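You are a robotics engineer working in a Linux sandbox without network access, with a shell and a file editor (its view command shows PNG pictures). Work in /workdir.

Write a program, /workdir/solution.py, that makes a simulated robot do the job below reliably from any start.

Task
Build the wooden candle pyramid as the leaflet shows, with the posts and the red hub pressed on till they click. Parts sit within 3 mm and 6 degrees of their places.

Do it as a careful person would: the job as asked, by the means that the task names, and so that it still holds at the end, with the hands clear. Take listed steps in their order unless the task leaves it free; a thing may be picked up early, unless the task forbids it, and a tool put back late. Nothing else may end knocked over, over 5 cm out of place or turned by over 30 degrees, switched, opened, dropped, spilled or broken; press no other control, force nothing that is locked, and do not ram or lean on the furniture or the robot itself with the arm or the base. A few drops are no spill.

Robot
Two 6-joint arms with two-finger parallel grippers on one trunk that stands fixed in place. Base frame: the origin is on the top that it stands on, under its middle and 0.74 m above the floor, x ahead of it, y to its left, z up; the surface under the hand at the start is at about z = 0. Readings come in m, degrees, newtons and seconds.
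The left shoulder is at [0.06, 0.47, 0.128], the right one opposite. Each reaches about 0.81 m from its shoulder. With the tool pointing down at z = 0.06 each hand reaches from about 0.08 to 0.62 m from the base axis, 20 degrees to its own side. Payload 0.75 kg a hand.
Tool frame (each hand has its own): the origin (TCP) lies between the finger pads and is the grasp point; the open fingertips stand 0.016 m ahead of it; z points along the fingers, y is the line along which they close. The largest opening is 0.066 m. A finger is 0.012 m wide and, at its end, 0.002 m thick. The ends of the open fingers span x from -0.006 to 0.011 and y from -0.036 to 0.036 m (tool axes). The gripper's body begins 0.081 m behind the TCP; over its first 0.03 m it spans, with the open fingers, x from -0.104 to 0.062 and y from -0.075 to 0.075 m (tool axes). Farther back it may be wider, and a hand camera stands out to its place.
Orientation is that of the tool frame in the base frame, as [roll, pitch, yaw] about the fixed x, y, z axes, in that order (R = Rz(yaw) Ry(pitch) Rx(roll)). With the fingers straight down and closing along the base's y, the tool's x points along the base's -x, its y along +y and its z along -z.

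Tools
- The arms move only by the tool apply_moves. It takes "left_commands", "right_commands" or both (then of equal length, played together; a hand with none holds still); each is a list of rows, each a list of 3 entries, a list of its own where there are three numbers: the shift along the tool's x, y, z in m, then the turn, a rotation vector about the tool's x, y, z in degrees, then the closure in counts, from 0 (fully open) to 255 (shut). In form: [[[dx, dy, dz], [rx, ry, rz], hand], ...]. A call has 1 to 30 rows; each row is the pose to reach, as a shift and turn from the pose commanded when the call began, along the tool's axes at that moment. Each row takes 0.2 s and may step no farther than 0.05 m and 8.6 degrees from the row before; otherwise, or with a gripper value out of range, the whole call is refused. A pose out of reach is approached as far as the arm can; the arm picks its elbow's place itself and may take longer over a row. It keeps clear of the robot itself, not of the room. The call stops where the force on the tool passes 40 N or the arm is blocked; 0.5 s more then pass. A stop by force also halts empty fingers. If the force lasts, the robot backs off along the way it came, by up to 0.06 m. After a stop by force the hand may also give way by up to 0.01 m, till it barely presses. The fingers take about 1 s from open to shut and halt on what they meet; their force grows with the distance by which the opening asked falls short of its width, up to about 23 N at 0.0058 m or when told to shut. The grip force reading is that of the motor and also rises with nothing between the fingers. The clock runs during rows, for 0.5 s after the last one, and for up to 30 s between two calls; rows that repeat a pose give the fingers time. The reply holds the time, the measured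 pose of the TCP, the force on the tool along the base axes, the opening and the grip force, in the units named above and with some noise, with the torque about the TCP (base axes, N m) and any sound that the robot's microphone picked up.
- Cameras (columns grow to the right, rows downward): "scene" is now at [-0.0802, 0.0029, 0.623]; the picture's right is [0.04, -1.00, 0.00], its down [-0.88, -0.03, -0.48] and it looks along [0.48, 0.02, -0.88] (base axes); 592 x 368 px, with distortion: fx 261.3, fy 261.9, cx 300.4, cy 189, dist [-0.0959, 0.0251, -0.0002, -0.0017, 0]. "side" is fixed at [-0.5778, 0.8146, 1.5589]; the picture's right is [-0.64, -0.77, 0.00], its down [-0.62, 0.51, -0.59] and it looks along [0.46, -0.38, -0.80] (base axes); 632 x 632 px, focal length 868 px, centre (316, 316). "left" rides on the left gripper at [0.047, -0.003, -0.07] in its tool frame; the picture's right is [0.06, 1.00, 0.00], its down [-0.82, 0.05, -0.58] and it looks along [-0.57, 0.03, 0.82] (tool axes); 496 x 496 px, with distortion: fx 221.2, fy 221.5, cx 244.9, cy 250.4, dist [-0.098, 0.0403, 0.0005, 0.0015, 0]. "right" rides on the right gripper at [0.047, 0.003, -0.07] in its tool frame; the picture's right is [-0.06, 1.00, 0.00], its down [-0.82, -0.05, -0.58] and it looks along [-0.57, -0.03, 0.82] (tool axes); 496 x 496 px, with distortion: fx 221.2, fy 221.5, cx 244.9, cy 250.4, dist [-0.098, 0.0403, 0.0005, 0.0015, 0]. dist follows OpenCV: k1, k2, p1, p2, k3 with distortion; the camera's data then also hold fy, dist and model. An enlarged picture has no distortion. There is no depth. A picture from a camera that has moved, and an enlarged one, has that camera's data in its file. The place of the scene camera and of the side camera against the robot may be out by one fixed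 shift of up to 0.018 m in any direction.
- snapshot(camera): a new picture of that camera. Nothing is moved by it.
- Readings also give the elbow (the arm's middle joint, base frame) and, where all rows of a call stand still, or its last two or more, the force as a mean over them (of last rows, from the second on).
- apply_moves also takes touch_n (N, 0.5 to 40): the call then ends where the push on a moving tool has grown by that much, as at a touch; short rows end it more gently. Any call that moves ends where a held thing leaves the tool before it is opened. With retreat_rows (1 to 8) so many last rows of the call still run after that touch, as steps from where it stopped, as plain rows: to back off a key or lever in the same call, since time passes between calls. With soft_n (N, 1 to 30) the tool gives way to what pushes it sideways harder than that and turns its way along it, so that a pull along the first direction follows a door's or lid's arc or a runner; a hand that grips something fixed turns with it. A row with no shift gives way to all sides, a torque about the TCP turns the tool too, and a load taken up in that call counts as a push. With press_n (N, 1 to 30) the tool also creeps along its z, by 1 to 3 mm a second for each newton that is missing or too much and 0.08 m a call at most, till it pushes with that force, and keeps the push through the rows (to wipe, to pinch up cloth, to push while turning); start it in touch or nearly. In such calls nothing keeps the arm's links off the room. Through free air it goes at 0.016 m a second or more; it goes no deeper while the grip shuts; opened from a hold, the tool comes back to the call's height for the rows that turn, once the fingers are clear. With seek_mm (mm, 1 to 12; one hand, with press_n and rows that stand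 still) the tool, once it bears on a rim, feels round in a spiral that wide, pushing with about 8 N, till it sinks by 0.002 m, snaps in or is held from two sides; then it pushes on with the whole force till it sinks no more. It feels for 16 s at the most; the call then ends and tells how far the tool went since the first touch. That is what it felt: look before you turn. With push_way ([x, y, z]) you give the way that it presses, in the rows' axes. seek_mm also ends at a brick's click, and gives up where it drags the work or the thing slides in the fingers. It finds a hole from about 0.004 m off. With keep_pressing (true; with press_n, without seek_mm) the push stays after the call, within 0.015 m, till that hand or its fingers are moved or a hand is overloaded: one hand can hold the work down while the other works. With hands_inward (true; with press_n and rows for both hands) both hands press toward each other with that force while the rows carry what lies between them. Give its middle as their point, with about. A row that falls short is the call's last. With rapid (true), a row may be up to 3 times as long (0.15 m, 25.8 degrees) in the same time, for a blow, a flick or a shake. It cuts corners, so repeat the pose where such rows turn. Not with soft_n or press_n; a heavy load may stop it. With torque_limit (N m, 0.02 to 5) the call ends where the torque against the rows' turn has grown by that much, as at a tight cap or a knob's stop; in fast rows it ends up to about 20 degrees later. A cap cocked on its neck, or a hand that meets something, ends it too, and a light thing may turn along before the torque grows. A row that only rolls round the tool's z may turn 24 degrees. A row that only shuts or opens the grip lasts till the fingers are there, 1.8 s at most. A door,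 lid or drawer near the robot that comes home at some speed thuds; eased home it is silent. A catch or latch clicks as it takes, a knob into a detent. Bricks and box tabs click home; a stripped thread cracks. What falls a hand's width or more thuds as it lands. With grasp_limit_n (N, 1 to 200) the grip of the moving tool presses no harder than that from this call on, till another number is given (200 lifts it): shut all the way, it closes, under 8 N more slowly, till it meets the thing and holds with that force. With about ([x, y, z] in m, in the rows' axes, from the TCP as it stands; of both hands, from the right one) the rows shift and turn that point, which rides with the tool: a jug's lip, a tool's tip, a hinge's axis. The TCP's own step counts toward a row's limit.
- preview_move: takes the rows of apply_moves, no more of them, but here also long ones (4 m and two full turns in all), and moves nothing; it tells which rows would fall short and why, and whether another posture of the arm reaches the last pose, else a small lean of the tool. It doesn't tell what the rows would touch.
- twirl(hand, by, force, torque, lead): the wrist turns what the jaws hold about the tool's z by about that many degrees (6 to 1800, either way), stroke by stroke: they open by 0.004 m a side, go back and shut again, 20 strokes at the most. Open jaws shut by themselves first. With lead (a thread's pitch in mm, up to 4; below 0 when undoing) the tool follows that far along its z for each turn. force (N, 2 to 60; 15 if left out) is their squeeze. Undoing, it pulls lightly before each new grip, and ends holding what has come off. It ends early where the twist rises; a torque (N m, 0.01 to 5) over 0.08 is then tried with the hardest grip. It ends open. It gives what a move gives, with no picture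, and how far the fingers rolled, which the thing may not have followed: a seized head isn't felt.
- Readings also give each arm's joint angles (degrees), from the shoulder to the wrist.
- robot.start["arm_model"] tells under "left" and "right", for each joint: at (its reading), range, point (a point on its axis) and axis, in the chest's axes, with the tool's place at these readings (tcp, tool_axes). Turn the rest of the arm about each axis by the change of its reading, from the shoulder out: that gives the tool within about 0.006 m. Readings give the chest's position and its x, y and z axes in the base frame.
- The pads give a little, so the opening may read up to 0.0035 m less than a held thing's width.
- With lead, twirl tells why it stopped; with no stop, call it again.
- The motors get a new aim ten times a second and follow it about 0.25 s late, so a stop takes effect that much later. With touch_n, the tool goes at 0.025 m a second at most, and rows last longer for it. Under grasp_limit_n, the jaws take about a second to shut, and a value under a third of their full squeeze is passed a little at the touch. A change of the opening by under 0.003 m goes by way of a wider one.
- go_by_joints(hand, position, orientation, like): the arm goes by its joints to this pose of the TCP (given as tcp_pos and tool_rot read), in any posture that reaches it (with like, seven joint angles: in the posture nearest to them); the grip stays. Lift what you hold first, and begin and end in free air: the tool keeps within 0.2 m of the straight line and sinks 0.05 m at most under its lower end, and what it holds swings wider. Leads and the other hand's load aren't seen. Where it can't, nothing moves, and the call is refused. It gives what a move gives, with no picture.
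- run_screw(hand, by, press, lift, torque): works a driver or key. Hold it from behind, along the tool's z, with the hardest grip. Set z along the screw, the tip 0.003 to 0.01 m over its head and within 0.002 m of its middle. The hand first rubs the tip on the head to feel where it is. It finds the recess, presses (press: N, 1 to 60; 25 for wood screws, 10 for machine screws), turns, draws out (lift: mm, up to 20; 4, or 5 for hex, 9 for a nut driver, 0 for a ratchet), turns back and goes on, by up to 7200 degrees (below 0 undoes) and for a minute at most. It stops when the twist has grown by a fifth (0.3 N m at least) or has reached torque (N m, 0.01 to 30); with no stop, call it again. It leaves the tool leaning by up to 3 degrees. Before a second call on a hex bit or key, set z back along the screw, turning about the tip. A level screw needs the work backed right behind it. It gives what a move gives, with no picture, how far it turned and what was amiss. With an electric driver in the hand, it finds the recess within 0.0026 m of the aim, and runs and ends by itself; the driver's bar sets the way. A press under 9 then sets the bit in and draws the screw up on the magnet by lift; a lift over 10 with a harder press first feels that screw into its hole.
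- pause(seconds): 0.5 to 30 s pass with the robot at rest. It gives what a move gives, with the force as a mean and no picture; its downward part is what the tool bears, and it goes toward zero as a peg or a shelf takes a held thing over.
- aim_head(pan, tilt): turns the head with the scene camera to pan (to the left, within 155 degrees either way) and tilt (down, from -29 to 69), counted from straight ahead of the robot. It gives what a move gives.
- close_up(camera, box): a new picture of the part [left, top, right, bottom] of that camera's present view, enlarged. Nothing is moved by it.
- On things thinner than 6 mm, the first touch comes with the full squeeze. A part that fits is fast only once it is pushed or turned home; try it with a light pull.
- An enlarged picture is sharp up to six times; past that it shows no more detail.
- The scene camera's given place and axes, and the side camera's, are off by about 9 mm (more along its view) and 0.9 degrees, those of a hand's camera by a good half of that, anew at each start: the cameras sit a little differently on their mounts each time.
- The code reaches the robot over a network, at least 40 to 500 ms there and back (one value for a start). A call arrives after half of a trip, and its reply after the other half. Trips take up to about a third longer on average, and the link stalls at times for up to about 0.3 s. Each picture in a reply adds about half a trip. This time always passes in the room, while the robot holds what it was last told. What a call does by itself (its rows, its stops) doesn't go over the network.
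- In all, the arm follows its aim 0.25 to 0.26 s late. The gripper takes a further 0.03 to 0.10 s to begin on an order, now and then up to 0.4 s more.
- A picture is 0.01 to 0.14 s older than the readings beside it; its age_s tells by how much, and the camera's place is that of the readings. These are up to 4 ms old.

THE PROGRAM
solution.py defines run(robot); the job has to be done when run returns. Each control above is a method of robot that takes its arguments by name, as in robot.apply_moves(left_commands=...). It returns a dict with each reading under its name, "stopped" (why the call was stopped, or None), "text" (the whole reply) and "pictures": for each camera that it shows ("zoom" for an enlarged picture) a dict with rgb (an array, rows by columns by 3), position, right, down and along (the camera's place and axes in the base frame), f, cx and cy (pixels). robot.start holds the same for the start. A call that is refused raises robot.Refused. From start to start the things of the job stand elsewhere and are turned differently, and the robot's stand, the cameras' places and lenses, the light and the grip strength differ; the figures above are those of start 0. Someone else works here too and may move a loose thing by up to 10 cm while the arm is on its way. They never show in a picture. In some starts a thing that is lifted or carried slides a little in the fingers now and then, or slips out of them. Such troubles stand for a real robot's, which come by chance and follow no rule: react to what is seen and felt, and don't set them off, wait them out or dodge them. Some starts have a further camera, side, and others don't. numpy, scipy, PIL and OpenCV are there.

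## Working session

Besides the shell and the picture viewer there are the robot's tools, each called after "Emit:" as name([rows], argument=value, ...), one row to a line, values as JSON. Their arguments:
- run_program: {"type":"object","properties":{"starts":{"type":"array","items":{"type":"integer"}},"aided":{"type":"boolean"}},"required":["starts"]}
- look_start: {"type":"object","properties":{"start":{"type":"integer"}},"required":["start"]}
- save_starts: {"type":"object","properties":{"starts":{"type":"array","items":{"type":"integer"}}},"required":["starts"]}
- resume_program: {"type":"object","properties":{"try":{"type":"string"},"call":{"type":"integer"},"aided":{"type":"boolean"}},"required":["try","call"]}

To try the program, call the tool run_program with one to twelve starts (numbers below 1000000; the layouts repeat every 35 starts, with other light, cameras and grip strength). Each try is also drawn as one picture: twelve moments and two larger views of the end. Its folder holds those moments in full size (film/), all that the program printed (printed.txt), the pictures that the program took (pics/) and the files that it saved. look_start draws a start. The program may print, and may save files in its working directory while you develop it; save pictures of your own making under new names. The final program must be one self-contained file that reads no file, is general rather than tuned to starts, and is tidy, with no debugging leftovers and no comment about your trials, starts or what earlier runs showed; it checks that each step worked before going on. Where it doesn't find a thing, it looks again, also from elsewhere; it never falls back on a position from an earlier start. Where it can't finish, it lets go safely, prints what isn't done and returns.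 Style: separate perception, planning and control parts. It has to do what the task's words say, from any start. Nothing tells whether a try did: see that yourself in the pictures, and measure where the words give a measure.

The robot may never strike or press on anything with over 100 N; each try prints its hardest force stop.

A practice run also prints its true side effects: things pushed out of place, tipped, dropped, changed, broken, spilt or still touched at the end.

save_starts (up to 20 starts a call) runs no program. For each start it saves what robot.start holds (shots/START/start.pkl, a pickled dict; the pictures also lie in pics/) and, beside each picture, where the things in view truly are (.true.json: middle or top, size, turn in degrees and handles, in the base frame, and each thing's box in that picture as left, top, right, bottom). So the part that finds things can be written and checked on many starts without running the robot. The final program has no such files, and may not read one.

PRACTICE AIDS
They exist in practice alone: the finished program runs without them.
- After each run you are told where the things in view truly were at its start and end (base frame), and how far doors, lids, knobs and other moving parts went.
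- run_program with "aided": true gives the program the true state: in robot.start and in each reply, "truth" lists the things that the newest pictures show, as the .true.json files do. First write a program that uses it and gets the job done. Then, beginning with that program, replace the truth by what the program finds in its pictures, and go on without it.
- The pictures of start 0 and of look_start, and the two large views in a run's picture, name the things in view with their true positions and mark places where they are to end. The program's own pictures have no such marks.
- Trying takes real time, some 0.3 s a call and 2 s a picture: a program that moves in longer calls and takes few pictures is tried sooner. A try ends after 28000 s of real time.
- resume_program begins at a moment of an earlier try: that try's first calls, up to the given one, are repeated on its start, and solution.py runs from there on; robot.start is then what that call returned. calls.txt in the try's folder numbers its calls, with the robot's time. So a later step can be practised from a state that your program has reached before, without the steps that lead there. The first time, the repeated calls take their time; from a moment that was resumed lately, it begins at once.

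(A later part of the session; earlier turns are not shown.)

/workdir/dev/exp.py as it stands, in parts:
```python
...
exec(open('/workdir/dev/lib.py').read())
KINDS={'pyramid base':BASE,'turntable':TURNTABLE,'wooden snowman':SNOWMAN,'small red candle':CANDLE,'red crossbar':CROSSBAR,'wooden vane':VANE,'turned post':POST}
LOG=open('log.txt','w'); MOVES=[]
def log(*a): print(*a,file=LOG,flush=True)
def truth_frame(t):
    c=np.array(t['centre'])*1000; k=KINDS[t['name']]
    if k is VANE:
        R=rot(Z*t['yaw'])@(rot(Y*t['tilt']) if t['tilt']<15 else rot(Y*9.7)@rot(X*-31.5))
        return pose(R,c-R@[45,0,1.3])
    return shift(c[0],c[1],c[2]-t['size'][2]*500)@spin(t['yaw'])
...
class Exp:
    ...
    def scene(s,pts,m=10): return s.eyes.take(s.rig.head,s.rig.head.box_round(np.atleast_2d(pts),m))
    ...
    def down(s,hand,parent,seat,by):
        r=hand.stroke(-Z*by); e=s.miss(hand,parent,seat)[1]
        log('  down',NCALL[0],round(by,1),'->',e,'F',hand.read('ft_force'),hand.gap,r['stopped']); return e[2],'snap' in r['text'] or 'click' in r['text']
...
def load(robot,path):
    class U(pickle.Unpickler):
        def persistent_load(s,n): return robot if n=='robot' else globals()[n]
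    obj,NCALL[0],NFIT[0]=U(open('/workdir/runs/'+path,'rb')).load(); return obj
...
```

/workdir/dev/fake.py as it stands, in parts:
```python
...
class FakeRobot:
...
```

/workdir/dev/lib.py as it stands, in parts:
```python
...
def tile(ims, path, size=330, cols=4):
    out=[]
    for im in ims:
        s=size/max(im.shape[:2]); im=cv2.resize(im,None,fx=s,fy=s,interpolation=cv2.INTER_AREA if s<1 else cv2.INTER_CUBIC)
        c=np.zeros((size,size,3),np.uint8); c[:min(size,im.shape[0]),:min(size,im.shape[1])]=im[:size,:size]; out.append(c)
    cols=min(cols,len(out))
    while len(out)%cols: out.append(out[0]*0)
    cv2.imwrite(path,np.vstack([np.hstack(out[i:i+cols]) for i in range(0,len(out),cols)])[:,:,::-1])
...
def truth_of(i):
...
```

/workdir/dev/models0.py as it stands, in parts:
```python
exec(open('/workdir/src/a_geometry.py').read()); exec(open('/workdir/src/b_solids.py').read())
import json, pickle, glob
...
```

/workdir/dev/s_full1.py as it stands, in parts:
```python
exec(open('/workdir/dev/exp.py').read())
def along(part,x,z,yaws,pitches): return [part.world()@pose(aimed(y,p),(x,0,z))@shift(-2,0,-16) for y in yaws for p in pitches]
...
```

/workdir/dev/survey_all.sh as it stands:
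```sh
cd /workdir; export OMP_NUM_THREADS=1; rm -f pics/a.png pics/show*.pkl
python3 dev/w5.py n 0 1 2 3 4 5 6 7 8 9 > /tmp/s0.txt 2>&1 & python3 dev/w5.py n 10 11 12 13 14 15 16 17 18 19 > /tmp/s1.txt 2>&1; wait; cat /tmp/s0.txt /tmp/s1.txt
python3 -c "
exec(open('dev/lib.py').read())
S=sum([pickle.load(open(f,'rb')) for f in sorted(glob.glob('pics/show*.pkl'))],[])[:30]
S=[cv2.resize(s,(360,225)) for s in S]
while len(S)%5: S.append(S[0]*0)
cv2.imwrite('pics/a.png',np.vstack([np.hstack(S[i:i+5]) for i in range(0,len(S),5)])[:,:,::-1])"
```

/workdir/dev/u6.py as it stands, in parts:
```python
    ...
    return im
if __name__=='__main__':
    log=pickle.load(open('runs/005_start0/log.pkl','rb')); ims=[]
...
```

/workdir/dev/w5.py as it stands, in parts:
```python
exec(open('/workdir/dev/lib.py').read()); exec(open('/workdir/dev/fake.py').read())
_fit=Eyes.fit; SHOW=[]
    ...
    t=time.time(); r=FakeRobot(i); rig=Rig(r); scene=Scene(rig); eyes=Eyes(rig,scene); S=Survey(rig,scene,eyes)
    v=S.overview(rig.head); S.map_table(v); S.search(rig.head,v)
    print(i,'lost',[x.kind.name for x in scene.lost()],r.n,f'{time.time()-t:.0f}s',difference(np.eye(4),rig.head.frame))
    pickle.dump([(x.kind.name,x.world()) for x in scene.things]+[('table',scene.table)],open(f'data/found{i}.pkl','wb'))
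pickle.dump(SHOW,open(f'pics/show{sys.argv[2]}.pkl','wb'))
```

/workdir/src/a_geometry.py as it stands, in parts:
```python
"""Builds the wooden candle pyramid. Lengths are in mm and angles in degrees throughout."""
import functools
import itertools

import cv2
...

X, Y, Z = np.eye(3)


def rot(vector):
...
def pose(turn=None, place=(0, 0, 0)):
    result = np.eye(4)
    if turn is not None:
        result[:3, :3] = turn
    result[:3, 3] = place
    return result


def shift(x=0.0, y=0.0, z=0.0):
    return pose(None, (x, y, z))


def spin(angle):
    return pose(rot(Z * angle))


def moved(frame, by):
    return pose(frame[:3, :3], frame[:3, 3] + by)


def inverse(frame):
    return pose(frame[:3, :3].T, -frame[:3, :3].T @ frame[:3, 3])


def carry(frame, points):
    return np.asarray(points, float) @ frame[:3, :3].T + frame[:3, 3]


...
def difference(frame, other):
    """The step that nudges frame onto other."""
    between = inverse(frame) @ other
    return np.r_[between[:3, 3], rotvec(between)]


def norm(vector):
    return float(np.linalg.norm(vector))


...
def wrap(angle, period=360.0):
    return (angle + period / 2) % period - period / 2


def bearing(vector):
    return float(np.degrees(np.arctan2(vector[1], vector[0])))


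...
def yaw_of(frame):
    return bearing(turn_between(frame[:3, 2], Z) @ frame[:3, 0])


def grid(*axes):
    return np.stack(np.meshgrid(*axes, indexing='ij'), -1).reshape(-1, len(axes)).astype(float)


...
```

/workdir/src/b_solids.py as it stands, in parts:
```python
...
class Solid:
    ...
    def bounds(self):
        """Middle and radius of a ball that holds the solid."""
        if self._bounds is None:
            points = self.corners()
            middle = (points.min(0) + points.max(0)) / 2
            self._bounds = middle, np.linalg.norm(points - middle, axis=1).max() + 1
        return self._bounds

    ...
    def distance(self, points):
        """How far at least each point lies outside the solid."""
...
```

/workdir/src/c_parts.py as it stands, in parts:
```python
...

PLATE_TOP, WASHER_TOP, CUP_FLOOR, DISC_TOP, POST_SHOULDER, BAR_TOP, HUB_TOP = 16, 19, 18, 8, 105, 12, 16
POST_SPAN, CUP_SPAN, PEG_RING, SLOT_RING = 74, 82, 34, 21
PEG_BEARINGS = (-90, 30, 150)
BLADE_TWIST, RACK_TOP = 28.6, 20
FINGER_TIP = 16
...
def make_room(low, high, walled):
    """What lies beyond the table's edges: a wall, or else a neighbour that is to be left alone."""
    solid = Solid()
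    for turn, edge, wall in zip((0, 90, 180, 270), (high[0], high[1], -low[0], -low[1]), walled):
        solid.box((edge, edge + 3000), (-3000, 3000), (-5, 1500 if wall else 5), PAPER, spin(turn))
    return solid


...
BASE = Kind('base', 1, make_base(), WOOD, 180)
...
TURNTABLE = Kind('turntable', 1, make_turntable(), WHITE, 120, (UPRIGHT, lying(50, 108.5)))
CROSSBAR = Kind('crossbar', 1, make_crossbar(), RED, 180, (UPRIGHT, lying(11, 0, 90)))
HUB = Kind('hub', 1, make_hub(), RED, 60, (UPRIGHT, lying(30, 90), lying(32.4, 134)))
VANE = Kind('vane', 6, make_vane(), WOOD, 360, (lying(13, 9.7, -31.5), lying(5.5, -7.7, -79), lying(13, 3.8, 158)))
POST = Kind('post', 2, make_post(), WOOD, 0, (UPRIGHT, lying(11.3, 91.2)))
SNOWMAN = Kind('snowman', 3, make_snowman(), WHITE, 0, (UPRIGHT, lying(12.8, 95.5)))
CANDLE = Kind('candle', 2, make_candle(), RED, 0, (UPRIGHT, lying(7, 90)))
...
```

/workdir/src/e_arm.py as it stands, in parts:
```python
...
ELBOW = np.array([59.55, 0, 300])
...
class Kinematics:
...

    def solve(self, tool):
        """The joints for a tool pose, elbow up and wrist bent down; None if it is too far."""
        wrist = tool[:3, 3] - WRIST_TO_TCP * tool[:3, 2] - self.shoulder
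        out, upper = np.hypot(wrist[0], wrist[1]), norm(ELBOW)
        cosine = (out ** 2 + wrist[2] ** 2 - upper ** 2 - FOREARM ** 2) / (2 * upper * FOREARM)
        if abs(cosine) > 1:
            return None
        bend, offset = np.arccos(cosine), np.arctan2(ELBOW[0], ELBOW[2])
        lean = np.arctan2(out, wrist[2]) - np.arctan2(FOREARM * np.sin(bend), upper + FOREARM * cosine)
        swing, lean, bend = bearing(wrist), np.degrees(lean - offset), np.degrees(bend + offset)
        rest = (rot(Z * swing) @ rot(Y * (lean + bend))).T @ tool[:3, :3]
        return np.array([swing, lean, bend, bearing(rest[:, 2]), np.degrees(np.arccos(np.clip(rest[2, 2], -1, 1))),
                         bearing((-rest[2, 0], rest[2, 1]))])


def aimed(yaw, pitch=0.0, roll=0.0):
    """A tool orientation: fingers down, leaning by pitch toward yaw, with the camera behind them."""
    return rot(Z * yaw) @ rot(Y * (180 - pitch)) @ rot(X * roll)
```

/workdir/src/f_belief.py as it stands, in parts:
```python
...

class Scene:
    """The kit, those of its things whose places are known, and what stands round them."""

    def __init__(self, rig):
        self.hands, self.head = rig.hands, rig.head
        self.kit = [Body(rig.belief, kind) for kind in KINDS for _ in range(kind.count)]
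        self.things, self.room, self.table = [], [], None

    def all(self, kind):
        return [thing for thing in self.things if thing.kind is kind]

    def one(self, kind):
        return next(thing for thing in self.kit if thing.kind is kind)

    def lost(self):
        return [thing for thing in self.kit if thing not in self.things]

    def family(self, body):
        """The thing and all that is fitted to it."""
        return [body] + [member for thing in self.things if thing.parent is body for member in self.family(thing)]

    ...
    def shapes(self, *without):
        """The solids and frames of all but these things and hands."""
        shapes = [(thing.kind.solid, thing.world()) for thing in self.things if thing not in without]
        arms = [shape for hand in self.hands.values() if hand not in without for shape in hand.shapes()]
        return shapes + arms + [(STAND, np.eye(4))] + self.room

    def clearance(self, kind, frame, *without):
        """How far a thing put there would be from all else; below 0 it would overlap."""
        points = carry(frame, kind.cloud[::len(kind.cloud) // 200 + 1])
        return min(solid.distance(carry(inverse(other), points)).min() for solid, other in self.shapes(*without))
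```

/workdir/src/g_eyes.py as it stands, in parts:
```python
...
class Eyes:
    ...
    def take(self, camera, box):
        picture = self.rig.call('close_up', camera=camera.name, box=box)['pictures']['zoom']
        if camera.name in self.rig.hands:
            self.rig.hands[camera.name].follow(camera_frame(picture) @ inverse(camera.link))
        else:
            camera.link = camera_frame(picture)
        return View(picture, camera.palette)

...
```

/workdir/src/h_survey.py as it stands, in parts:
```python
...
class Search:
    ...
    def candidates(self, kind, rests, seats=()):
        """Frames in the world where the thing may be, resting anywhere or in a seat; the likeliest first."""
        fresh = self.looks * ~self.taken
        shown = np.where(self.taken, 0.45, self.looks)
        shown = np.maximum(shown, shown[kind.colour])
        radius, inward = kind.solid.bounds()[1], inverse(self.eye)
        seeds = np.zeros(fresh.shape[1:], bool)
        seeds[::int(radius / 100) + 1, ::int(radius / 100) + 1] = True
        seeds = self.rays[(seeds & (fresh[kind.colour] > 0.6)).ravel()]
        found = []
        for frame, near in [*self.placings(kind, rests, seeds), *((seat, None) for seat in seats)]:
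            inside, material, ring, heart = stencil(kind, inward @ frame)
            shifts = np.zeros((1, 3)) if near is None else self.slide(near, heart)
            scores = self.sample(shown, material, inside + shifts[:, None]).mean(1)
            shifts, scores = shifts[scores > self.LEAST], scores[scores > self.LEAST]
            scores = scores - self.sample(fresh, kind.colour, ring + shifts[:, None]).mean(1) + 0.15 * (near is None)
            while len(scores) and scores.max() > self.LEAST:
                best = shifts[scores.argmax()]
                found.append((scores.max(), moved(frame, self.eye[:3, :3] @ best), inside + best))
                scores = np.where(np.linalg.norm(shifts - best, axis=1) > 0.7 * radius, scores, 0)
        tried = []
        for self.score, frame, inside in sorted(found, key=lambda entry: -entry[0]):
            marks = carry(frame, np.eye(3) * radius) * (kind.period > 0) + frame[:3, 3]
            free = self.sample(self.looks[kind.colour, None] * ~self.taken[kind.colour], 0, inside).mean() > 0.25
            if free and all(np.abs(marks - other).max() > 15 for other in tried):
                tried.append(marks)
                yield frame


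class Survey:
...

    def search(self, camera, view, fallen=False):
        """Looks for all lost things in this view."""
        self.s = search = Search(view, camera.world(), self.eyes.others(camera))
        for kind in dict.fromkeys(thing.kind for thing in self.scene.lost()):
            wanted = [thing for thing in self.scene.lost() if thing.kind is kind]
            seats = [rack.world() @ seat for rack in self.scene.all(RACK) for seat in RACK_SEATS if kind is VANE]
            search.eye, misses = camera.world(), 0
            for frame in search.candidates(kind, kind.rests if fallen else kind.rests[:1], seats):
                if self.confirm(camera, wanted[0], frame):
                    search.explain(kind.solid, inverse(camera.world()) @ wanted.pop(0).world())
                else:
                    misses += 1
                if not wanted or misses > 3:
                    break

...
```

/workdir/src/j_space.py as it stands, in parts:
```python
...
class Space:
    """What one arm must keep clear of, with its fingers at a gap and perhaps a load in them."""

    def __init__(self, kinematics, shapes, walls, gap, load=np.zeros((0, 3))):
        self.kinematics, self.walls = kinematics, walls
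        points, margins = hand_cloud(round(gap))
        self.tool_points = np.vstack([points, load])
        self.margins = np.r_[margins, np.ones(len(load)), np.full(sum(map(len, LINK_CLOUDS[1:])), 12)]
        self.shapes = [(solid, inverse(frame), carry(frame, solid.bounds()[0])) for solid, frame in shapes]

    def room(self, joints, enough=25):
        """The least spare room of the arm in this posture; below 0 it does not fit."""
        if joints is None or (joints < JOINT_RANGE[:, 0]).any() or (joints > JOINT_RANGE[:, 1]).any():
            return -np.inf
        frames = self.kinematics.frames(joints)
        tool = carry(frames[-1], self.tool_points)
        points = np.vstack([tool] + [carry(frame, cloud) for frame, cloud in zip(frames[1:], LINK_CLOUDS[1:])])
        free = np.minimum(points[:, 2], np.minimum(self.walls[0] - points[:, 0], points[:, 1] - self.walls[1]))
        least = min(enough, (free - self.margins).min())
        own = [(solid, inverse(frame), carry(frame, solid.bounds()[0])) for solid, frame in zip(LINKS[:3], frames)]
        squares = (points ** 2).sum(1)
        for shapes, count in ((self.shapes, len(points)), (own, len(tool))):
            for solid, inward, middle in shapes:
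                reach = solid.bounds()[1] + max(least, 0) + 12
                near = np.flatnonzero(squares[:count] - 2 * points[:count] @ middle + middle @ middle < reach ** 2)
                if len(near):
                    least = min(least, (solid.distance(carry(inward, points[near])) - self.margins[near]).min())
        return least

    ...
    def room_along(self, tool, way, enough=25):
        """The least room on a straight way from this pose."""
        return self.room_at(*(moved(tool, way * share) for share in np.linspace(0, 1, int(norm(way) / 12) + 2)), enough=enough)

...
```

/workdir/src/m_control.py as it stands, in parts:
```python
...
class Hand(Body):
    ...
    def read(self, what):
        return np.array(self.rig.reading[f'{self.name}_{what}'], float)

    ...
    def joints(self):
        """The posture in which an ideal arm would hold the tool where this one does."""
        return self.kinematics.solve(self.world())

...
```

View /workdir/pics/a.png

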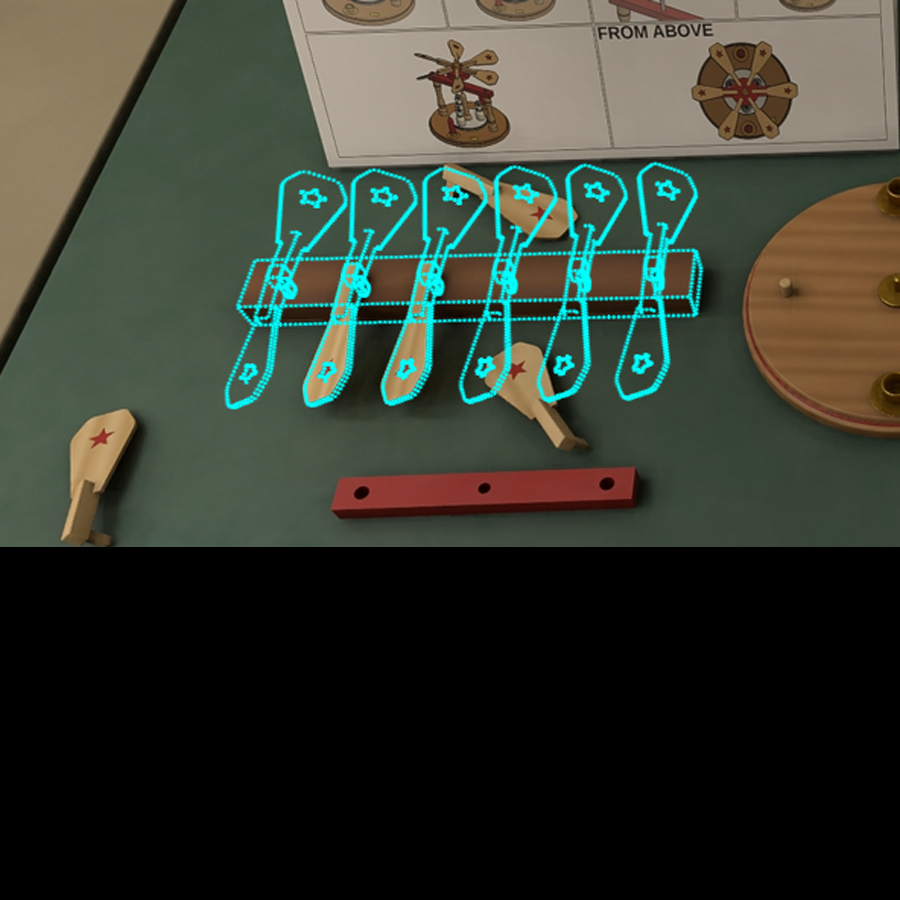

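```bash
cd /workdir; export OMP_NUM_THREADS=1
python3 - <<'E'
p='/workdir/src/h_survey.py'; s=open(p).read()
s=s.replace(" + 0.15 * (near is None)","")
s=s.replace("found.append((scores.max(), ","found.append((scores.max() + (near is None), ")
s=s.replace('''        shown = np.where(self.taken, 0.45, self.looks)
        shown = np.maximum(shown, shown[kind.colour])
''','''        shown = np.maximum(np.maximum(fresh, fresh[kind.colour]), np.float32(0.45) * self.taken.any(0))
''')
s=s.replace('''    def search(self, camera, view, fallen=False):
        """Looks for all lost things in this view."""
''','''    def tiles(self, camera):
        """Enlarged pictures that together cover the camera's view."""
        for corner in grid((0.3, 0, 0.6), (0.15, 0.4)):
            yield self.eyes.take(camera, [int(side) for side in np.r_[corner, corner + 0.4] * np.tile(camera.size, 2)])

    def search(self, camera, view):
        """Looks for all lost things in this view; when few are left, also for fallen ones."""
        fallen = len(self.scene.lost()) < 6
''')
s=s.replace("if not wanted or misses > 3:","if not wanted or misses > 2 + len(wanted):")
open(p,'w').write(s)
p='/workdir/dev/w5.py'; s=open(p).read()
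s=s.replace("S.search(rig.head,v)\n","S.search(rig.head,v); print('  first pass lost',[x.kind.name for x in scene.lost()]) if scene.lost() else 0\n    for v in S.tiles(rig.head) if scene.lost() else ():\n        S.search(rig.head,v)\n        if not scene.lost(): break\n")
open(p,'w').write(s)
E
bash dev/survey_all.sh; cat > dev/w9.py <<'E'
exec(open('/workdir/dev/exp.py').read().split("LOG=")[0]); src=open('/workdir/dev/exp.py').read(); exec(src[src.index('def truth_frame'):src.index('_fit=')])
for i in range(20):
    F=pickle.load(open(f'data/found{i}.pkl','rb')); E=[]
    for t in truth_of(i):
        k=KINDS[t['name']]; T=truth_frame(t); f=min([f for n,f in F if n==k.name],key=lambda f:norm(f[:3,3]-T[:3,3])); E.append((*(f[:3,3]-T[:3,3]),wrap(yaw_of(f)-yaw_of(T),k.period) if k.period else 0))
    E=np.array(E); print(i,len(E),'mean',E.mean(0),'max dev',np.abs(E-E.mean(0)).max(0))
E
python3 dev/w9.py; rm -f log.txt
```

```text
0 lost [] 20 28s [ 1.41 -0.74  0.87  0.27 -0.52  0.52]
1 lost [] 20 26s [ 2.84 -1.98  5.68  0.18 -0.72  0.94]
2 lost [] 20 28s [ 1.44  3.48  6.57  0.45 -0.16  0.64]
3 lost [] 20 29s [-0.67  3.39  6.59 -0.09  0.42 -0.08]
4 lost [] 20 30s [ 0.22  0.84  6.26 -1.12 -0.34 -0.04]
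5 lost [] 20 31s [ 0.56 -0.45  0.12 -0.51  0.18  0.08]
6 lost [] 20 31s [ 2.09 -1.74  6.   -0.03 -0.58  0.69]
7 lost [] 20 25s [-0.76 -1.34  0.58 -0.03  0.18 -0.21]
  fit vane score 0.61 sup 0.25 n 222 sur 0.4 [ 447.07 -236.9    13.  ] [ 0.67  0.18  0.32 -0.55 -0.14  3.19] 0.5s
  fit vane score 0.58 sup 0.24 n 218 sur 0.6 [426.72 396.44  13.  ] [ 2.37  0.47  0.76  0.51  2.4  -2.98] 0.5s
  fit vane score 0.56 sup 0.17 n 215 sur 0.4 [426.12 385.14  13.  ] [ 1.47 -0.12  0.19  0.98  1.17 -1.61] 0.5s
  fit vane score 0.56 sup 0.20 n 200 sur 0.8 [ 521.65 -396.71   13.  ] [-4.51  0.36 -0.53 -0.36  1.34  1.44] 0.3s
  first pass lost ['vane']
8 lost [] 27 31s [ 3.56  3.53  8.95 -0.11 -0.65  0.85]
9 lost [] 20 30s [ 0.69 -0.87  7.17 -0.72 -0.29  0.45]
  fit crossbar score 0.94 sup 0.63 n 207 sur 0.6 [-23.68 151.03   0.  ] [-0.99  1.79  0.42  0.05  0.02  2.25] 0.8s
10 lost [] 20 33s [-0.91  3.99 12.36 -0.45  0.36 -0.15]
11 lost [] 20 30s [ 0.19 -0.16 -7.41  0.46  0.02  0.1 ]
12 lost [] 20 31s [ 1.65  4.4   7.61 -0.    0.02  0.41]
13 lost [] 20 31s [-0.29  4.23  6.52  0.23  0.12  0.38]
14 lost [] 20 30s [ 1.99 -0.13  3.97 -0.74 -0.38  0.75]
15 lost [] 20 27s [-0.8   0.9   4.29 -0.5   0.02 -0.32]
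16 lost [] 20 32s [ 1.5   4.56 -3.2   0.43 -0.48  0.64]
17 lost [] 20 27s [-0.85 -0.3  -0.01 -0.43  0.39 -0.03]
18 lost [] 20 24s [-1.01  1.98  3.07  0.19 -0.35  0.  ]
19 lost [] 20 26s [ 1.68  2.28  3.02 -0.11  0.07  0.53]
0 16 mean [ 2.55 -5.57 -0.05 -0.04] max dev [3.23 1.42 0.88 2.15]
1 16 mean [24.78 -1.1   0.02 -0.16] max dev [0.87 0.67 0.63 0.61]
2 16 mean [-13.25  10.31  -0.04  -0.15] max dev [1.93 1.4  0.51 0.55]
3 16 mean [-2.32 -2.87 -0.01 -0.06] max dev [2.48 1.24 0.88 0.7 ]
4 16 mean [-2.48  8.14 -0.16  0.22] max dev [2.37 1.2  0.64 0.72]
5 16 mean [ 4.19 -5.31 -0.08 -0.2 ] max dev [1.85 1.56 0.79 0.5 ]
6 16 mean [19.44 -5.22 -0.14  0.34] max dev [6.24 3.56 0.74 0.55]
7 16 mean [15.43 14.95 -0.04 -0.2 ] max dev [4.1  1.52 0.77 0.68]
8 16 mean [-2.32 -9.41 -0.12  0.15] max dev [1.55 1.35 1.03 0.76]
9 16 mean [ 8.2  -0.03 -0.04 -0.29] max dev [2.52 2.31 0.8  0.63]
10 16 mean [-2.1  -0.07 -0.18 -0.54] max dev [6.33 3.45 0.67 1.87]
11 16 mean [ 2.35 10.59 -0.08  0.49] max dev [5.67 2.87 0.82 0.92]
12 16 mean [-10.28 -17.3   -0.22  -0.41] max dev [6.44 3.52 0.78 1.09]
13 16 mean [-20.93 -16.01  -0.21  -1.11] max dev [15.62  7.24  0.72  3.26]
14 16 mean [ 11.45 -15.67   0.03  -0.25] max dev [1.68 0.89 0.63 0.82]
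15 16 mean [ 3.01 -6.61 -0.07 -0.12] max dev [2.4  1.33 0.71 0.73]
16 16 mean [-3.06 -3.51 -0.09 -0.32] max dev [2.79 1.37 0.75 3.26]
17 16 mean [-5.24  3.49  0.01  0.05] max dev [0.93 0.79 0.6  0.7 ]
18 16 mean [-4.69  8.69 -0.08  0.03] max dev [3.59 2.57 0.71 1.29]
19 16 mean [ -8.21 -17.94  -0.18  -0.27] max dev [3.62 1.9  0.74 0.93]
```

```bash
cd /workdir; export OMP_NUM_THREADS=1
cat >> src/c_parts.py <<'E'

# The leaflet's steps after the base: which kind goes onto which, and where.
STEPS = ((TURNTABLE, BASE, [shift(z=WASHER_TOP)]),
         (SNOWMAN, TURNTABLE, [spin(angle) @ shift(PEG_RING, 0, DISC_TOP) for angle in PEG_BEARINGS]),
         (POST, BASE, [shift(x, 0, PLATE_TOP) for x in (-POST_SPAN, POST_SPAN)]),
         (CANDLE, BASE, [shift(0, y, CUP_FLOOR) for y in (-CUP_SPAN, CUP_SPAN)]),
         (CROSSBAR, BASE, [shift(z=PLATE_TOP + POST_SHOULDER)]),
         (HUB, TURNTABLE, [shift(z=HUB_SEAT)]),
         (VANE, HUB, [spin(angle) @ shift(SLOT_RING, 0, HUB_TOP) for angle in range(0, 360, 60)]))
E
python3 - <<'E'
p='/workdir/src/c_parts.py'; s=open(p).read()
s=s.replace("POST_SHOULDER, BAR_TOP, HUB_TOP = 16, 19, 18, 8, 105, 12, 16","POST_SHOULDER, HUB_SEAT, HUB_TOP = 16, 19, 18, 8, 105, 140, 16")
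open(p,'w').write(s)
p='/workdir/src/f_belief.py'; s=open(p).read()
s=s.replace('''class Scene:
''','''class Seat:
    """A place in the pyramid for one part."""

    def __init__(self, kind, parent, frame):
        self.kind, self.parent, self.frame, self.part = kind, parent, frame, None

    def world(self):
        return self.parent.world() @ self.frame

    def nearest(self, frame):
        """Of the frames in which a part fills this seat, the one nearest to the given frame."""
        yaw = yaw_of(inverse(self.world()) @ frame)
        return self.world() @ spin(yaw - wrap(yaw, self.kind.period) if self.kind.period >= 180 else yaw)

    def takes(self, frame):
        """Whether a part at this frame sits in it."""
        step = difference(self.nearest(frame), frame)
        return norm(step[:3]) < 3 and norm(step[3:]) < 9


class Scene:
''')
s=s.replace('''        self.things, self.room, self.table = [], [], None
''','''        self.seats = [Seat(kind, self.one(parent), frame) for kind, parent, frames in STEPS for frame in frames]
        self.things, self.room, self.table = [], [], None
''')
s=s.replace('''    def family(self, body):''','''    def loose(self, kind):
        return [thing for thing in self.all(kind) if thing.parent is None]

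    def free(self, kind=None):
        return [seat for seat in self.seats if seat.part is None and kind in (None, seat.kind)]

    def family(self, body):''')
open(p,'w').write(s)
p='/workdir/src/e_arm.py'; s=open(p).read()
s=s.replace('''    def solve(self, tool):
        """The joints for a tool pose, elbow up and wrist bent down; None if it is too far."""''','''    def solve(self, tool, strict=True):
        """The joints for a tool pose, elbow up and wrist bent down. Too far gives None, or else the nearest."""''')
s=s.replace('''        if abs(cosine) > 1:
            return None
        bend, offset = np.arccos(cosine), np.arctan2(ELBOW[0], ELBOW[2])''','''        if abs(cosine) > 1 and strict:
            return None
        cosine = min(max(cosine, -1), 1)
        bend, offset = np.arccos(cosine), np.arctan2(ELBOW[0], ELBOW[2])''')
open(p,'w').write(s)
E
cat > src/k_plan.py <<'E'


# ======================================================================================
# Planning: which hand takes which part where, and by which grip
# ======================================================================================

class Handling:
    """How a kind is held and fitted.

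    grips: (cost, the tool's frame in the part's) for fitting it; spare grips only serve to move it.
    width: what the fingers read on it; gaps: their opening to take it and to let it go.
    rim: its height over the seat where it meets it; aim: how closely it has to be lined up."""

    def __init__(self, grips, width, gaps, rim, aim, spins, spare=(), clicks=False):
        self.grips, self.spare, self.width, (self.gap, self.parting) = grips, list(spare), width, gaps
        self.rim, self.aim, self.clicks, self.spins = rim, aim, clicks, [spin(angle) for angle in spins]


def pinch(z, depth, pitch):
    """A grip on a turned part at the height z, with the TCP this far short of its axis."""
    return pose(aimed(0, pitch), Z * z) @ shift(-1, 0, -depth)


def pinches(z, depth, best):
    return [(abs(pitch - best) / 12, pinch(z, depth, pitch)) for pitch in (10, 20, 30, 40)]


def nip(x, z, pitch, yaw=180):
    """A grip on a straight part, with the fingertips at (x, 0, z)."""
    return pose(aimed(yaw, pitch), (x, 0, z)) @ shift(-2, 0, -FINGER_TIP)


ANY_WAY = range(0, 360, 15)
HANDLING = {
    TURNTABLE: Handling(pinches(50, 4, 28), 11.4, (40, 40), 12, 0.9, ANY_WAY, [(2, pinch(50, 4, 55))]),
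    SNOWMAN: Handling(pinches(15, 9, 28), 21.5, (38, 36), 7.8, 0.9, ANY_WAY, [(2, pinch(14, 9, 50))]),
    POST: Handling(pinches(52, 4, 20), 13.5, (36, 34), 12.2, 0.8, ANY_WAY, [(2, pinch(56, 10, 48))], clicks=True),
    CANDLE: Handling(pinches(38, 6, 22), 12.7, (32, 30), 11.2, 0.9, ANY_WAY, [(2, pinch(32, 13.5, 48))]),
    CROSSBAR: Handling([(abs(pitch - 20) / 12 + abs(x) / 12, nip(x, 5, pitch)) for x in (0, -30, 30) for pitch in (5, 20, 35)],
                       21.5, (40, 38), 16, 0.7, (0, 180), [(2, nip(x, 5, pitch)) for x in (-55, 55) for pitch in (-15, 20)]),
    HUB: Handling(pinches(26, 10, 20), 13.6, (34, 32), 12, 0.8, ANY_WAY, [(2, pinch(26, 10, 48))], clicks=True),
    VANE: Handling([(abs(pitch - 22) / 12, nip(1, 3.5, pitch)) for pitch in (10, 20, 30, 40)], 7.8, (22, 17), 13, 0.6, (0,),
                   [(1, nip(12, 4, pitch, yaw)) for yaw in (0, 180) for pitch in (-20, 5, 25, 40)]),
}
STAND_OFF, LIFT = 45, 35
Move = collections.namedtuple('Move', 'cost hand part hold seat spot')


def strain(joints):
    """How awkward a posture is: near the end of the reach or of a joint's range, or twisted."""
    if joints is None or joints[2] < 30 or joints[4] < 16 or (np.abs(joints[[3, 5]]) > 158).any():
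        return np.inf
    short = np.array([48 - joints[2], joints[2] - 140, 38 - joints[4], joints[4] - 105, abs(joints[5]) - 135]).clip(0)
    return float(abs(joints[3]) / 60 + abs(joints[5]) / 90 + short @ (0.15, 0.1, 0.12, 0.1, 0.1))


class Reach:
    """The best way for a hand to hold a part by one grip in one of several frames.

    Its floor is known at once; its cost, which counts the room round the hand, is worked out on demand."""

    def __init__(self, space, frames, grip, rise=LIFT):
        self.space, self.grip, self.rise, self.frame = space, grip, rise, None
        self.options = sorted(((strain(space.kinematics.solve(frame @ grip)), frame) for frame in frames), key=FIRST)
        self.floor = self.options[0][0]

    @functools.cached_property
    def cost(self):
        best = np.inf
        for floor, frame in self.options:
            if floor >= best - 0.3:
                break
            tool = frame @ self.grip
            ways = (-STAND_OFF * tool[:3, 2], Z * self.rise)
            cost = max(floor, *(strain(self.space.kinematics.solve(moved(tool, way))) - 1 for way in ways))
            room = 8 if cost < best else -1
            for way in ways:
                room = self.space.room_along(tool, way, room) if room >= 0 else room
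            if room >= 0 and cost + (8 - room) / 3 < best:
                best, self.frame = cost + (8 - room) / 3, frame
        return best


def cheapest(choices, count=1, limit=np.inf):
    """The best few of the choices (extra cost, reaches, anything), each with its whole cost first."""
    best = []
    for floor, extra, reaches, about in sorted(((extra + sum(reach.floor for reach in reaches), extra, reaches, about)
                                                for extra, reaches, about in choices), key=FIRST):
        bar = best[-1][0] if len(best) == count else limit
        if floor >= bar:
            break
        for reach in reaches:
            floor += reach.cost - reach.floor if floor < bar else 0
        if floor < bar:
            best = sorted(best + [(floor, reaches, about)], key=FIRST)[:count]
    return best


class Planner:
    REGRIP = 7

    def __init__(self, scene):
        self.scene, self.hands = scene, list(scene.hands.values())
        self.grudges = collections.Counter()

    def space(self, hand, gap, *without, loaded=False):
        """The hand's free space. Unless it is on the move, the other hand is taken to be out of the way."""
        load = carry(hand.load.frame, hand.load.kind.cloud) if loaded and hand.load else np.zeros((0, 3))
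        absent = [hand] if loaded else self.hands
        return Space(hand.kinematics, self.scene.shapes(hand.load, *absent, *without), gap, load)

    def at_rest(self, space, kind, frame, grip):
        return Reach(space, [frame @ turn for turn in HANDLING[kind].spins], grip)

    def at_seat(self, space, seat, grip):
        handling = HANDLING[seat.kind]
        return Reach(space, [seat.world() @ turn for turn in handling.spins], grip, rim_height(seat.kind) + 25)

    def picks(self, kind, grips):
        """For each hand, loose part and grip: the extra cost and the reach."""
        for hand, part in itertools.product(self.hands, self.scene.loose(kind)):
            space = self.space(hand, HANDLING[kind].gap, part)
            for cost, grip in grips:
                yield cost + self.grudges[hand, part, id(grip)], [self.at_rest(space, kind, part.world(), grip)], (hand, part)

    def fittings(self, kind):
        """For each hand, free seat and grip: the extra cost and the reach."""
        for hand in self.hands:
            space = self.space(hand, HANDLING[kind].parting)
            for seat, (cost, grip) in itertools.product(self.scene.free(kind), HANDLING[kind].grips):
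                yield cost + self.grudges[hand, seat, id(grip)], [self.at_seat(space, seat, grip)], (hand, seat)

    def next_move(self, kind):
        """The best move of a loose part: straight to a seat, or to a spot from where it gets there."""
        handling = HANDLING[kind]
        picks, fittings = list(self.picks(kind, handling.grips + handling.spare)), list(self.fittings(kind))
        direct = [((first + second) / 2, pick + fitting, (hand, part, seat))
                  for (first, pick, (hand, part)), (second, fitting, (other, seat)) in itertools.product(picks, fittings)
                  if hand is other and pick[0].grip is fitting[0].grip]
        moves = [Move(cost, hand, part, inverse(part.world()) @ pick.frame @ pick.grip, seat, None)
                 for cost, (pick, _), (hand, part, seat) in cheapest(direct)]
        if not moves or moves[0].cost > self.REGRIP + 4:
            moves += self.by_way_of_table(kind, picks, fittings, moves[0].cost if moves else np.inf)
        return min(moves, key=FIRST, default=None)

    def by_way_of_table(self, kind, picks, fittings, limit):
        firsts, lasts = (sum((cheapest([choice for choice in choices if choice[2][0] is hand], 2) for hand in self.hands), [])
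                         for choices in (picks, fittings))
        routes = []
        for spot in self.spots(kind) if firsts and lasts else ():
            puts, takes = ([(cost, reach, about, self.at_rest(reach.space, kind, spot, reach.grip))
                            for cost, (reach,), about in ends] for ends in (firsts, lasts))
            routes += [(self.REGRIP + put[0] + take[0], [put[3], take[3]], (put[1], *put[2]))
                       for put, take in itertools.product(puts, takes)]
        return [Move(cost, hand, part, inverse(part.world()) @ pick.frame @ pick.grip, None, put.frame)
                for cost, (put, _), (pick, hand, part) in cheapest(routes, limit=limit)]

    def spots(self, kind):
        """Frames on the bare table where a part of this kind may be set down."""
        low, high = self.scene.table
        middle, radius = kind.solid.bounds()
        wide = np.linalg.norm((kind.cloud - middle)[:, :2], axis=1).max()
        places = np.pad(grid(*(np.arange(low[k] + 110, high[k] - 110, 45) for k in (0, 1))), ((0, 0), (0, 1)))
        room = np.min([solid.distance(carry(inverse(frame), places + Z * 10))
                       for solid, frame in self.scene.shapes(*self.hands, *(hand.load for hand in self.hands))], axis=0)
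        places = places[np.argsort(-np.minimum(room, wide + 50) + np.abs(places - (270, 0, 0)) @ (0.1, 0.04, 0))]
        yaws = range(0, kind.period, 30) if kind.period >= 180 else [0]
        frames = (shift(*place) @ spin(yaw) @ shift(*-middle[:2]) @ kind.rests[0] for place in places[:40] for yaw in yaws)
        return [frame for frame in frames if self.scene.clearance(kind, frame, *self.hands) > 22]


def rim_height(kind):
    """The height over its seat where a part first meets the pyramid."""
    return SHAFT_TOP + WASHER_TOP - PLATE_TOP - POST_SHOULDER if kind is CROSSBAR else HANDLING[kind].rim
E
python3 - <<'E'
p='/workdir/src/a_geometry.py'; s=open(p).read()
s=s.replace("import functools\nimport itertools\n","import collections\nimport functools\nimport itertools\nimport operator\n").replace("X, Y, Z = np.eye(3)\n","X, Y, Z = np.eye(3)\nFIRST = operator.itemgetter(0)\n")
open(p,'w').write(s)
p='/workdir/src/c_parts.py'; s=open(p).read()
s=s.replace("BLADE_TWIST, RACK_TOP = 28.6, 20","BLADE_TWIST, RACK_TOP, SHAFT_TOP = 28.6, 20, 152")
open(p,'w').write(s)
p='/workdir/src/j_space.py'; s=open(p).read()
s=s.replace('''    def __init__(self, kinematics, shapes, walls, gap, load=np.zeros((0, 3))):
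        self.kinematics, self.walls = kinematics, walls''','''    def __init__(self, kinematics, shapes, gap, load):
        self.kinematics = kinematics''')
s=s.replace('''        free = np.minimum(points[:, 2], np.minimum(self.walls[0] - points[:, 0], points[:, 1] - self.walls[1]))
        least = min(enough, (free - self.margins).min())
''','''        least = min(enough, (points[:, 2] - self.margins).min())
''')
open(p,'w').write(s)
E
cat > dev/dry.py <<'E'
exec(open('/workdir/dev/lib.py').read()); exec(open('/workdir/dev/fake.py').read())
def world(i):
    r=FakeRobot(i); rig=Rig(r); scene=Scene(rig); F=pickle.load(open(f'/workdir/data/found{i}.pkl','rb'))
    b=[t for t in truth_of(i) if t['name']=='pyramid base'][0]; d=(np.array(b['centre'])*1000-[f for n,f in F if n=='base'][0][:3,3])*(1,1,0)
    for n,f in F[:-1]:
        t=[t for t in scene.lost() if t.kind.name==n][0]; t.put(None,moved(f,d),np.zeros(6)); scene.things.append(t)
    low,high=F[-1][1]; scene.table=(low+d,high+d); scene.room=[(make_room(low+d,high+d,(1,0,0,1)),np.eye(4))]
    return rig,scene
if __name__=='__main__':
  for i in map(int,sys.argv[1:]):
    rig,scene=world(i); P=Planner(scene); out=[]; t0=time.time()
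    for kind,parent,_ in STEPS:
        n=0
        while scene.free(kind) and n<14:
            n+=1; t=time.time(); m=P.next_move(kind)
            if m is None: out.append(f'**{kind.name} NONE**'); break
            if m.seat:
                m.part.put(m.seat.parent,m.seat.frame,np.zeros(6)); m.seat.part=m.part
                if kind is VANE and scene.free(VANE):
                    s=scene.free(VANE)[0]; tt=scene.one(TURNTABLE); tt.frame=tt.frame@spin(bearing(rig.hands['left'].kinematics.shoulder-s.parent.world()[:3,3])-yaw_of(s.world())-15)
            else: m.part.put(None,m.spot,np.zeros(6))
            out.append(f'{kind.name[:3]}{"" if m.seat else ">"}{m.hand.name[0].upper()}{m.cost:.0f}'+(f'({time.time()-t:.0f}s)' if time.time()-t>3 else ''))
    print(i,' '.join(out),f'| {time.time()-t0:.0f}s',flush=True)
E
(python3 dev/dry.py 0 1 2 3 4 5 6 7 8 9 > /tmp/d0.txt 2>&1 & python3 dev/dry.py 10 11 12 13 14 15 16 17 18 19 > /tmp/d1.txt 2>&1; wait); cat /tmp/d0.txt /tmp/d1.txt
```

```text
0 turR1 snoR5(9s) snoR6(4s) snoR11(4s) posL0 posR0 canR0 can>R8 canL1 croL6 hubR1 vanL5 vanL5 vanL5 vanL6 vanL7 **vane NONE** | 25s
1 turR1 snoR6(5s) snoR6(3s) sno>R21(4s) snoR4(3s) posR2 posR2 canR1 canR3 croR4 hubR1 van>L15(6s) vanR5 van>L17(6s) vanR5 van>L16(6s) vanR5 van>L16(7s) vanR5 van>L20(5s) vanR7 van>L24(5s) vanR7 | 58s
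2 turR1 snoL5(11s) snoR5(4s) sno>R17(26s) snoL4 posR1 posR5 canR1 canR2 croL7 hubR1 vanR5 vanL5 van>L15(7s) vanR5 van>L18(8s) vanR6 **vane NONE** | 65s
3 turR1 snoR5(6s) snoR6(4s) snoR10 posR0 posR1 canR1 canR2 croR6 hubR1 vanL6 vanL6 van>L16(8s) vanL5 van>L16(10s) vanR4 van>L16(11s) vanL5 van>L17(8s) vanL5 | 54s
4 turR3 snoR5(6s) snoR6(4s) snoR7 posR1 posR1 canR1 canR1 cro>L18 croR4 hubR0 vanL5 vanL7 vanL7 van>L18(5s) vanR5 **vane NONE** | 25s
5 turR1 snoL5(9s) snoR5(3s) sno>R16(12s) snoL4 posR1 posR5 canL0 canL1 croL4 hubR6 vanL6 vanL6 vanL6 van>L16(9s) vanL5 van>L16(9s) vanL5 van>L16(6s) vanL5 | 57s
6 turR1 snoR4(4s) snoR4 sno>R17(12s) snoL4 posL0 posR1 canR0 canL2 croL5 hubL0 vanL6 vanL6 vanL6 vanL6 van>L16(5s) vanR5 **vane NONE** | 31s
7 turR1 snoR4(9s) snoL4(6s) snoL5(4s) posR1 posR5 canL0 canR3 croL3 hubR1 vanR5 vanL6 van>L15(5s) vanR4 van>L19(5s) vanL5 **vane NONE** | 34s
8 turR2 snoL4(7s) snoL5(5s) snoR5 posR0 posR5 canL0 canR2 croR3 hubR2 vanL6 vanL6 vanL6 **vane NONE** | 18s
9 turR1 snoR4(7s) snoR5(4s) sno>R14(10s) snoL4 posR0 posR5 canR1 canR3 croL4 hubR2 vanL5 vanL6 van>L15(6s) vanR5 van>L18(4s) vanL5 **vane NONE** | 37s
10 turR2 snoL4(7s) snoR7(3s) snoR9 posR2 posR3 canR1 can>R10 canL1 croL4 hubR1 vanL5 vanL6 vanL6 vanL6 vanL6 vanL6 | 22s
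11 turR2 snoL3(8s) snoR5(6s) snoL6 posR1 posR5 canR2 canR5 croR3 hubR0 vanL6 vanL7 van>L17(6s) vanL5 van>L18(7s) vanR5 **vane NONE** | 35s
12 turR1 snoR4(6s) snoR9(4s) snoR9 posR1 posR1 canL0 canR2 croL4 hubR0 vanL5 vanL6 vanL6 vanL6 vanL7 van>L16(9s) vanL5 | 28s
13 turR1 snoR5(6s) snoR6(4s) snoR6 posR1 posR2 canL0 canR3 croL12 hubR0 van>L15(7s) vanR4 vanL8 vanL8 vanL10 van>L16(8s) vanR5 **vane NONE** | 33s
14 turR1 snoR5(5s) snoR5 sno>R18(27s) snoL4 posR1 posR6 canL0 canL2 croL4 hubR2 vanL6 vanL5 van>L16(5s) vanL5 van>L17(6s) vanL5 **vane NONE** | 53s
15 turR2 snoL4(9s) snoR5(4s) snoR10 posR1 posR3 canL0 canR1 croL5 hubR2 vanL5 vanL5 vanL6 van>L15(8s) vanR5 **vane NONE** | 28s
16 turR1 snoR5(5s) snoR6(4s) snoR10 posL0 posR1 canR0 canR1 croL7 hubR2 vanL5 vanL6 vanL5 vanL8 van>L16(8s) vanL5 **vane NONE** | 24s
17 turR1 snoR5(7s) snoR6(4s) sno>R15(7s) snoL4 posR1 posR1 canR0 canR3 croL9 hubR1 vanL5 vanL5 vanL6 van>L18(5s) vanR5 van>L17(6s) vanL5 **vane NONE** | 36s
18 turR2 snoR4(8s) snoL4(5s) snoR7 posR0 posR1 canR1 canR1 croL10 hubR0 vanL5 vanL6 van>L16(6s) vanL5 van>L19(8s) vanR5 van>L20(9s) vanL5 **vane NONE** | 44s
19 turR1 snoR5(6s) snoR5(4s) sno>R16(35s) snoL4 posR1 posR5 canR0 canR3 croR10 hubR1 vanL6 vanL7 vanL7 vanL8 van>L18(10s) vanL5 van>L18(4s) vanL5 | 66s
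```

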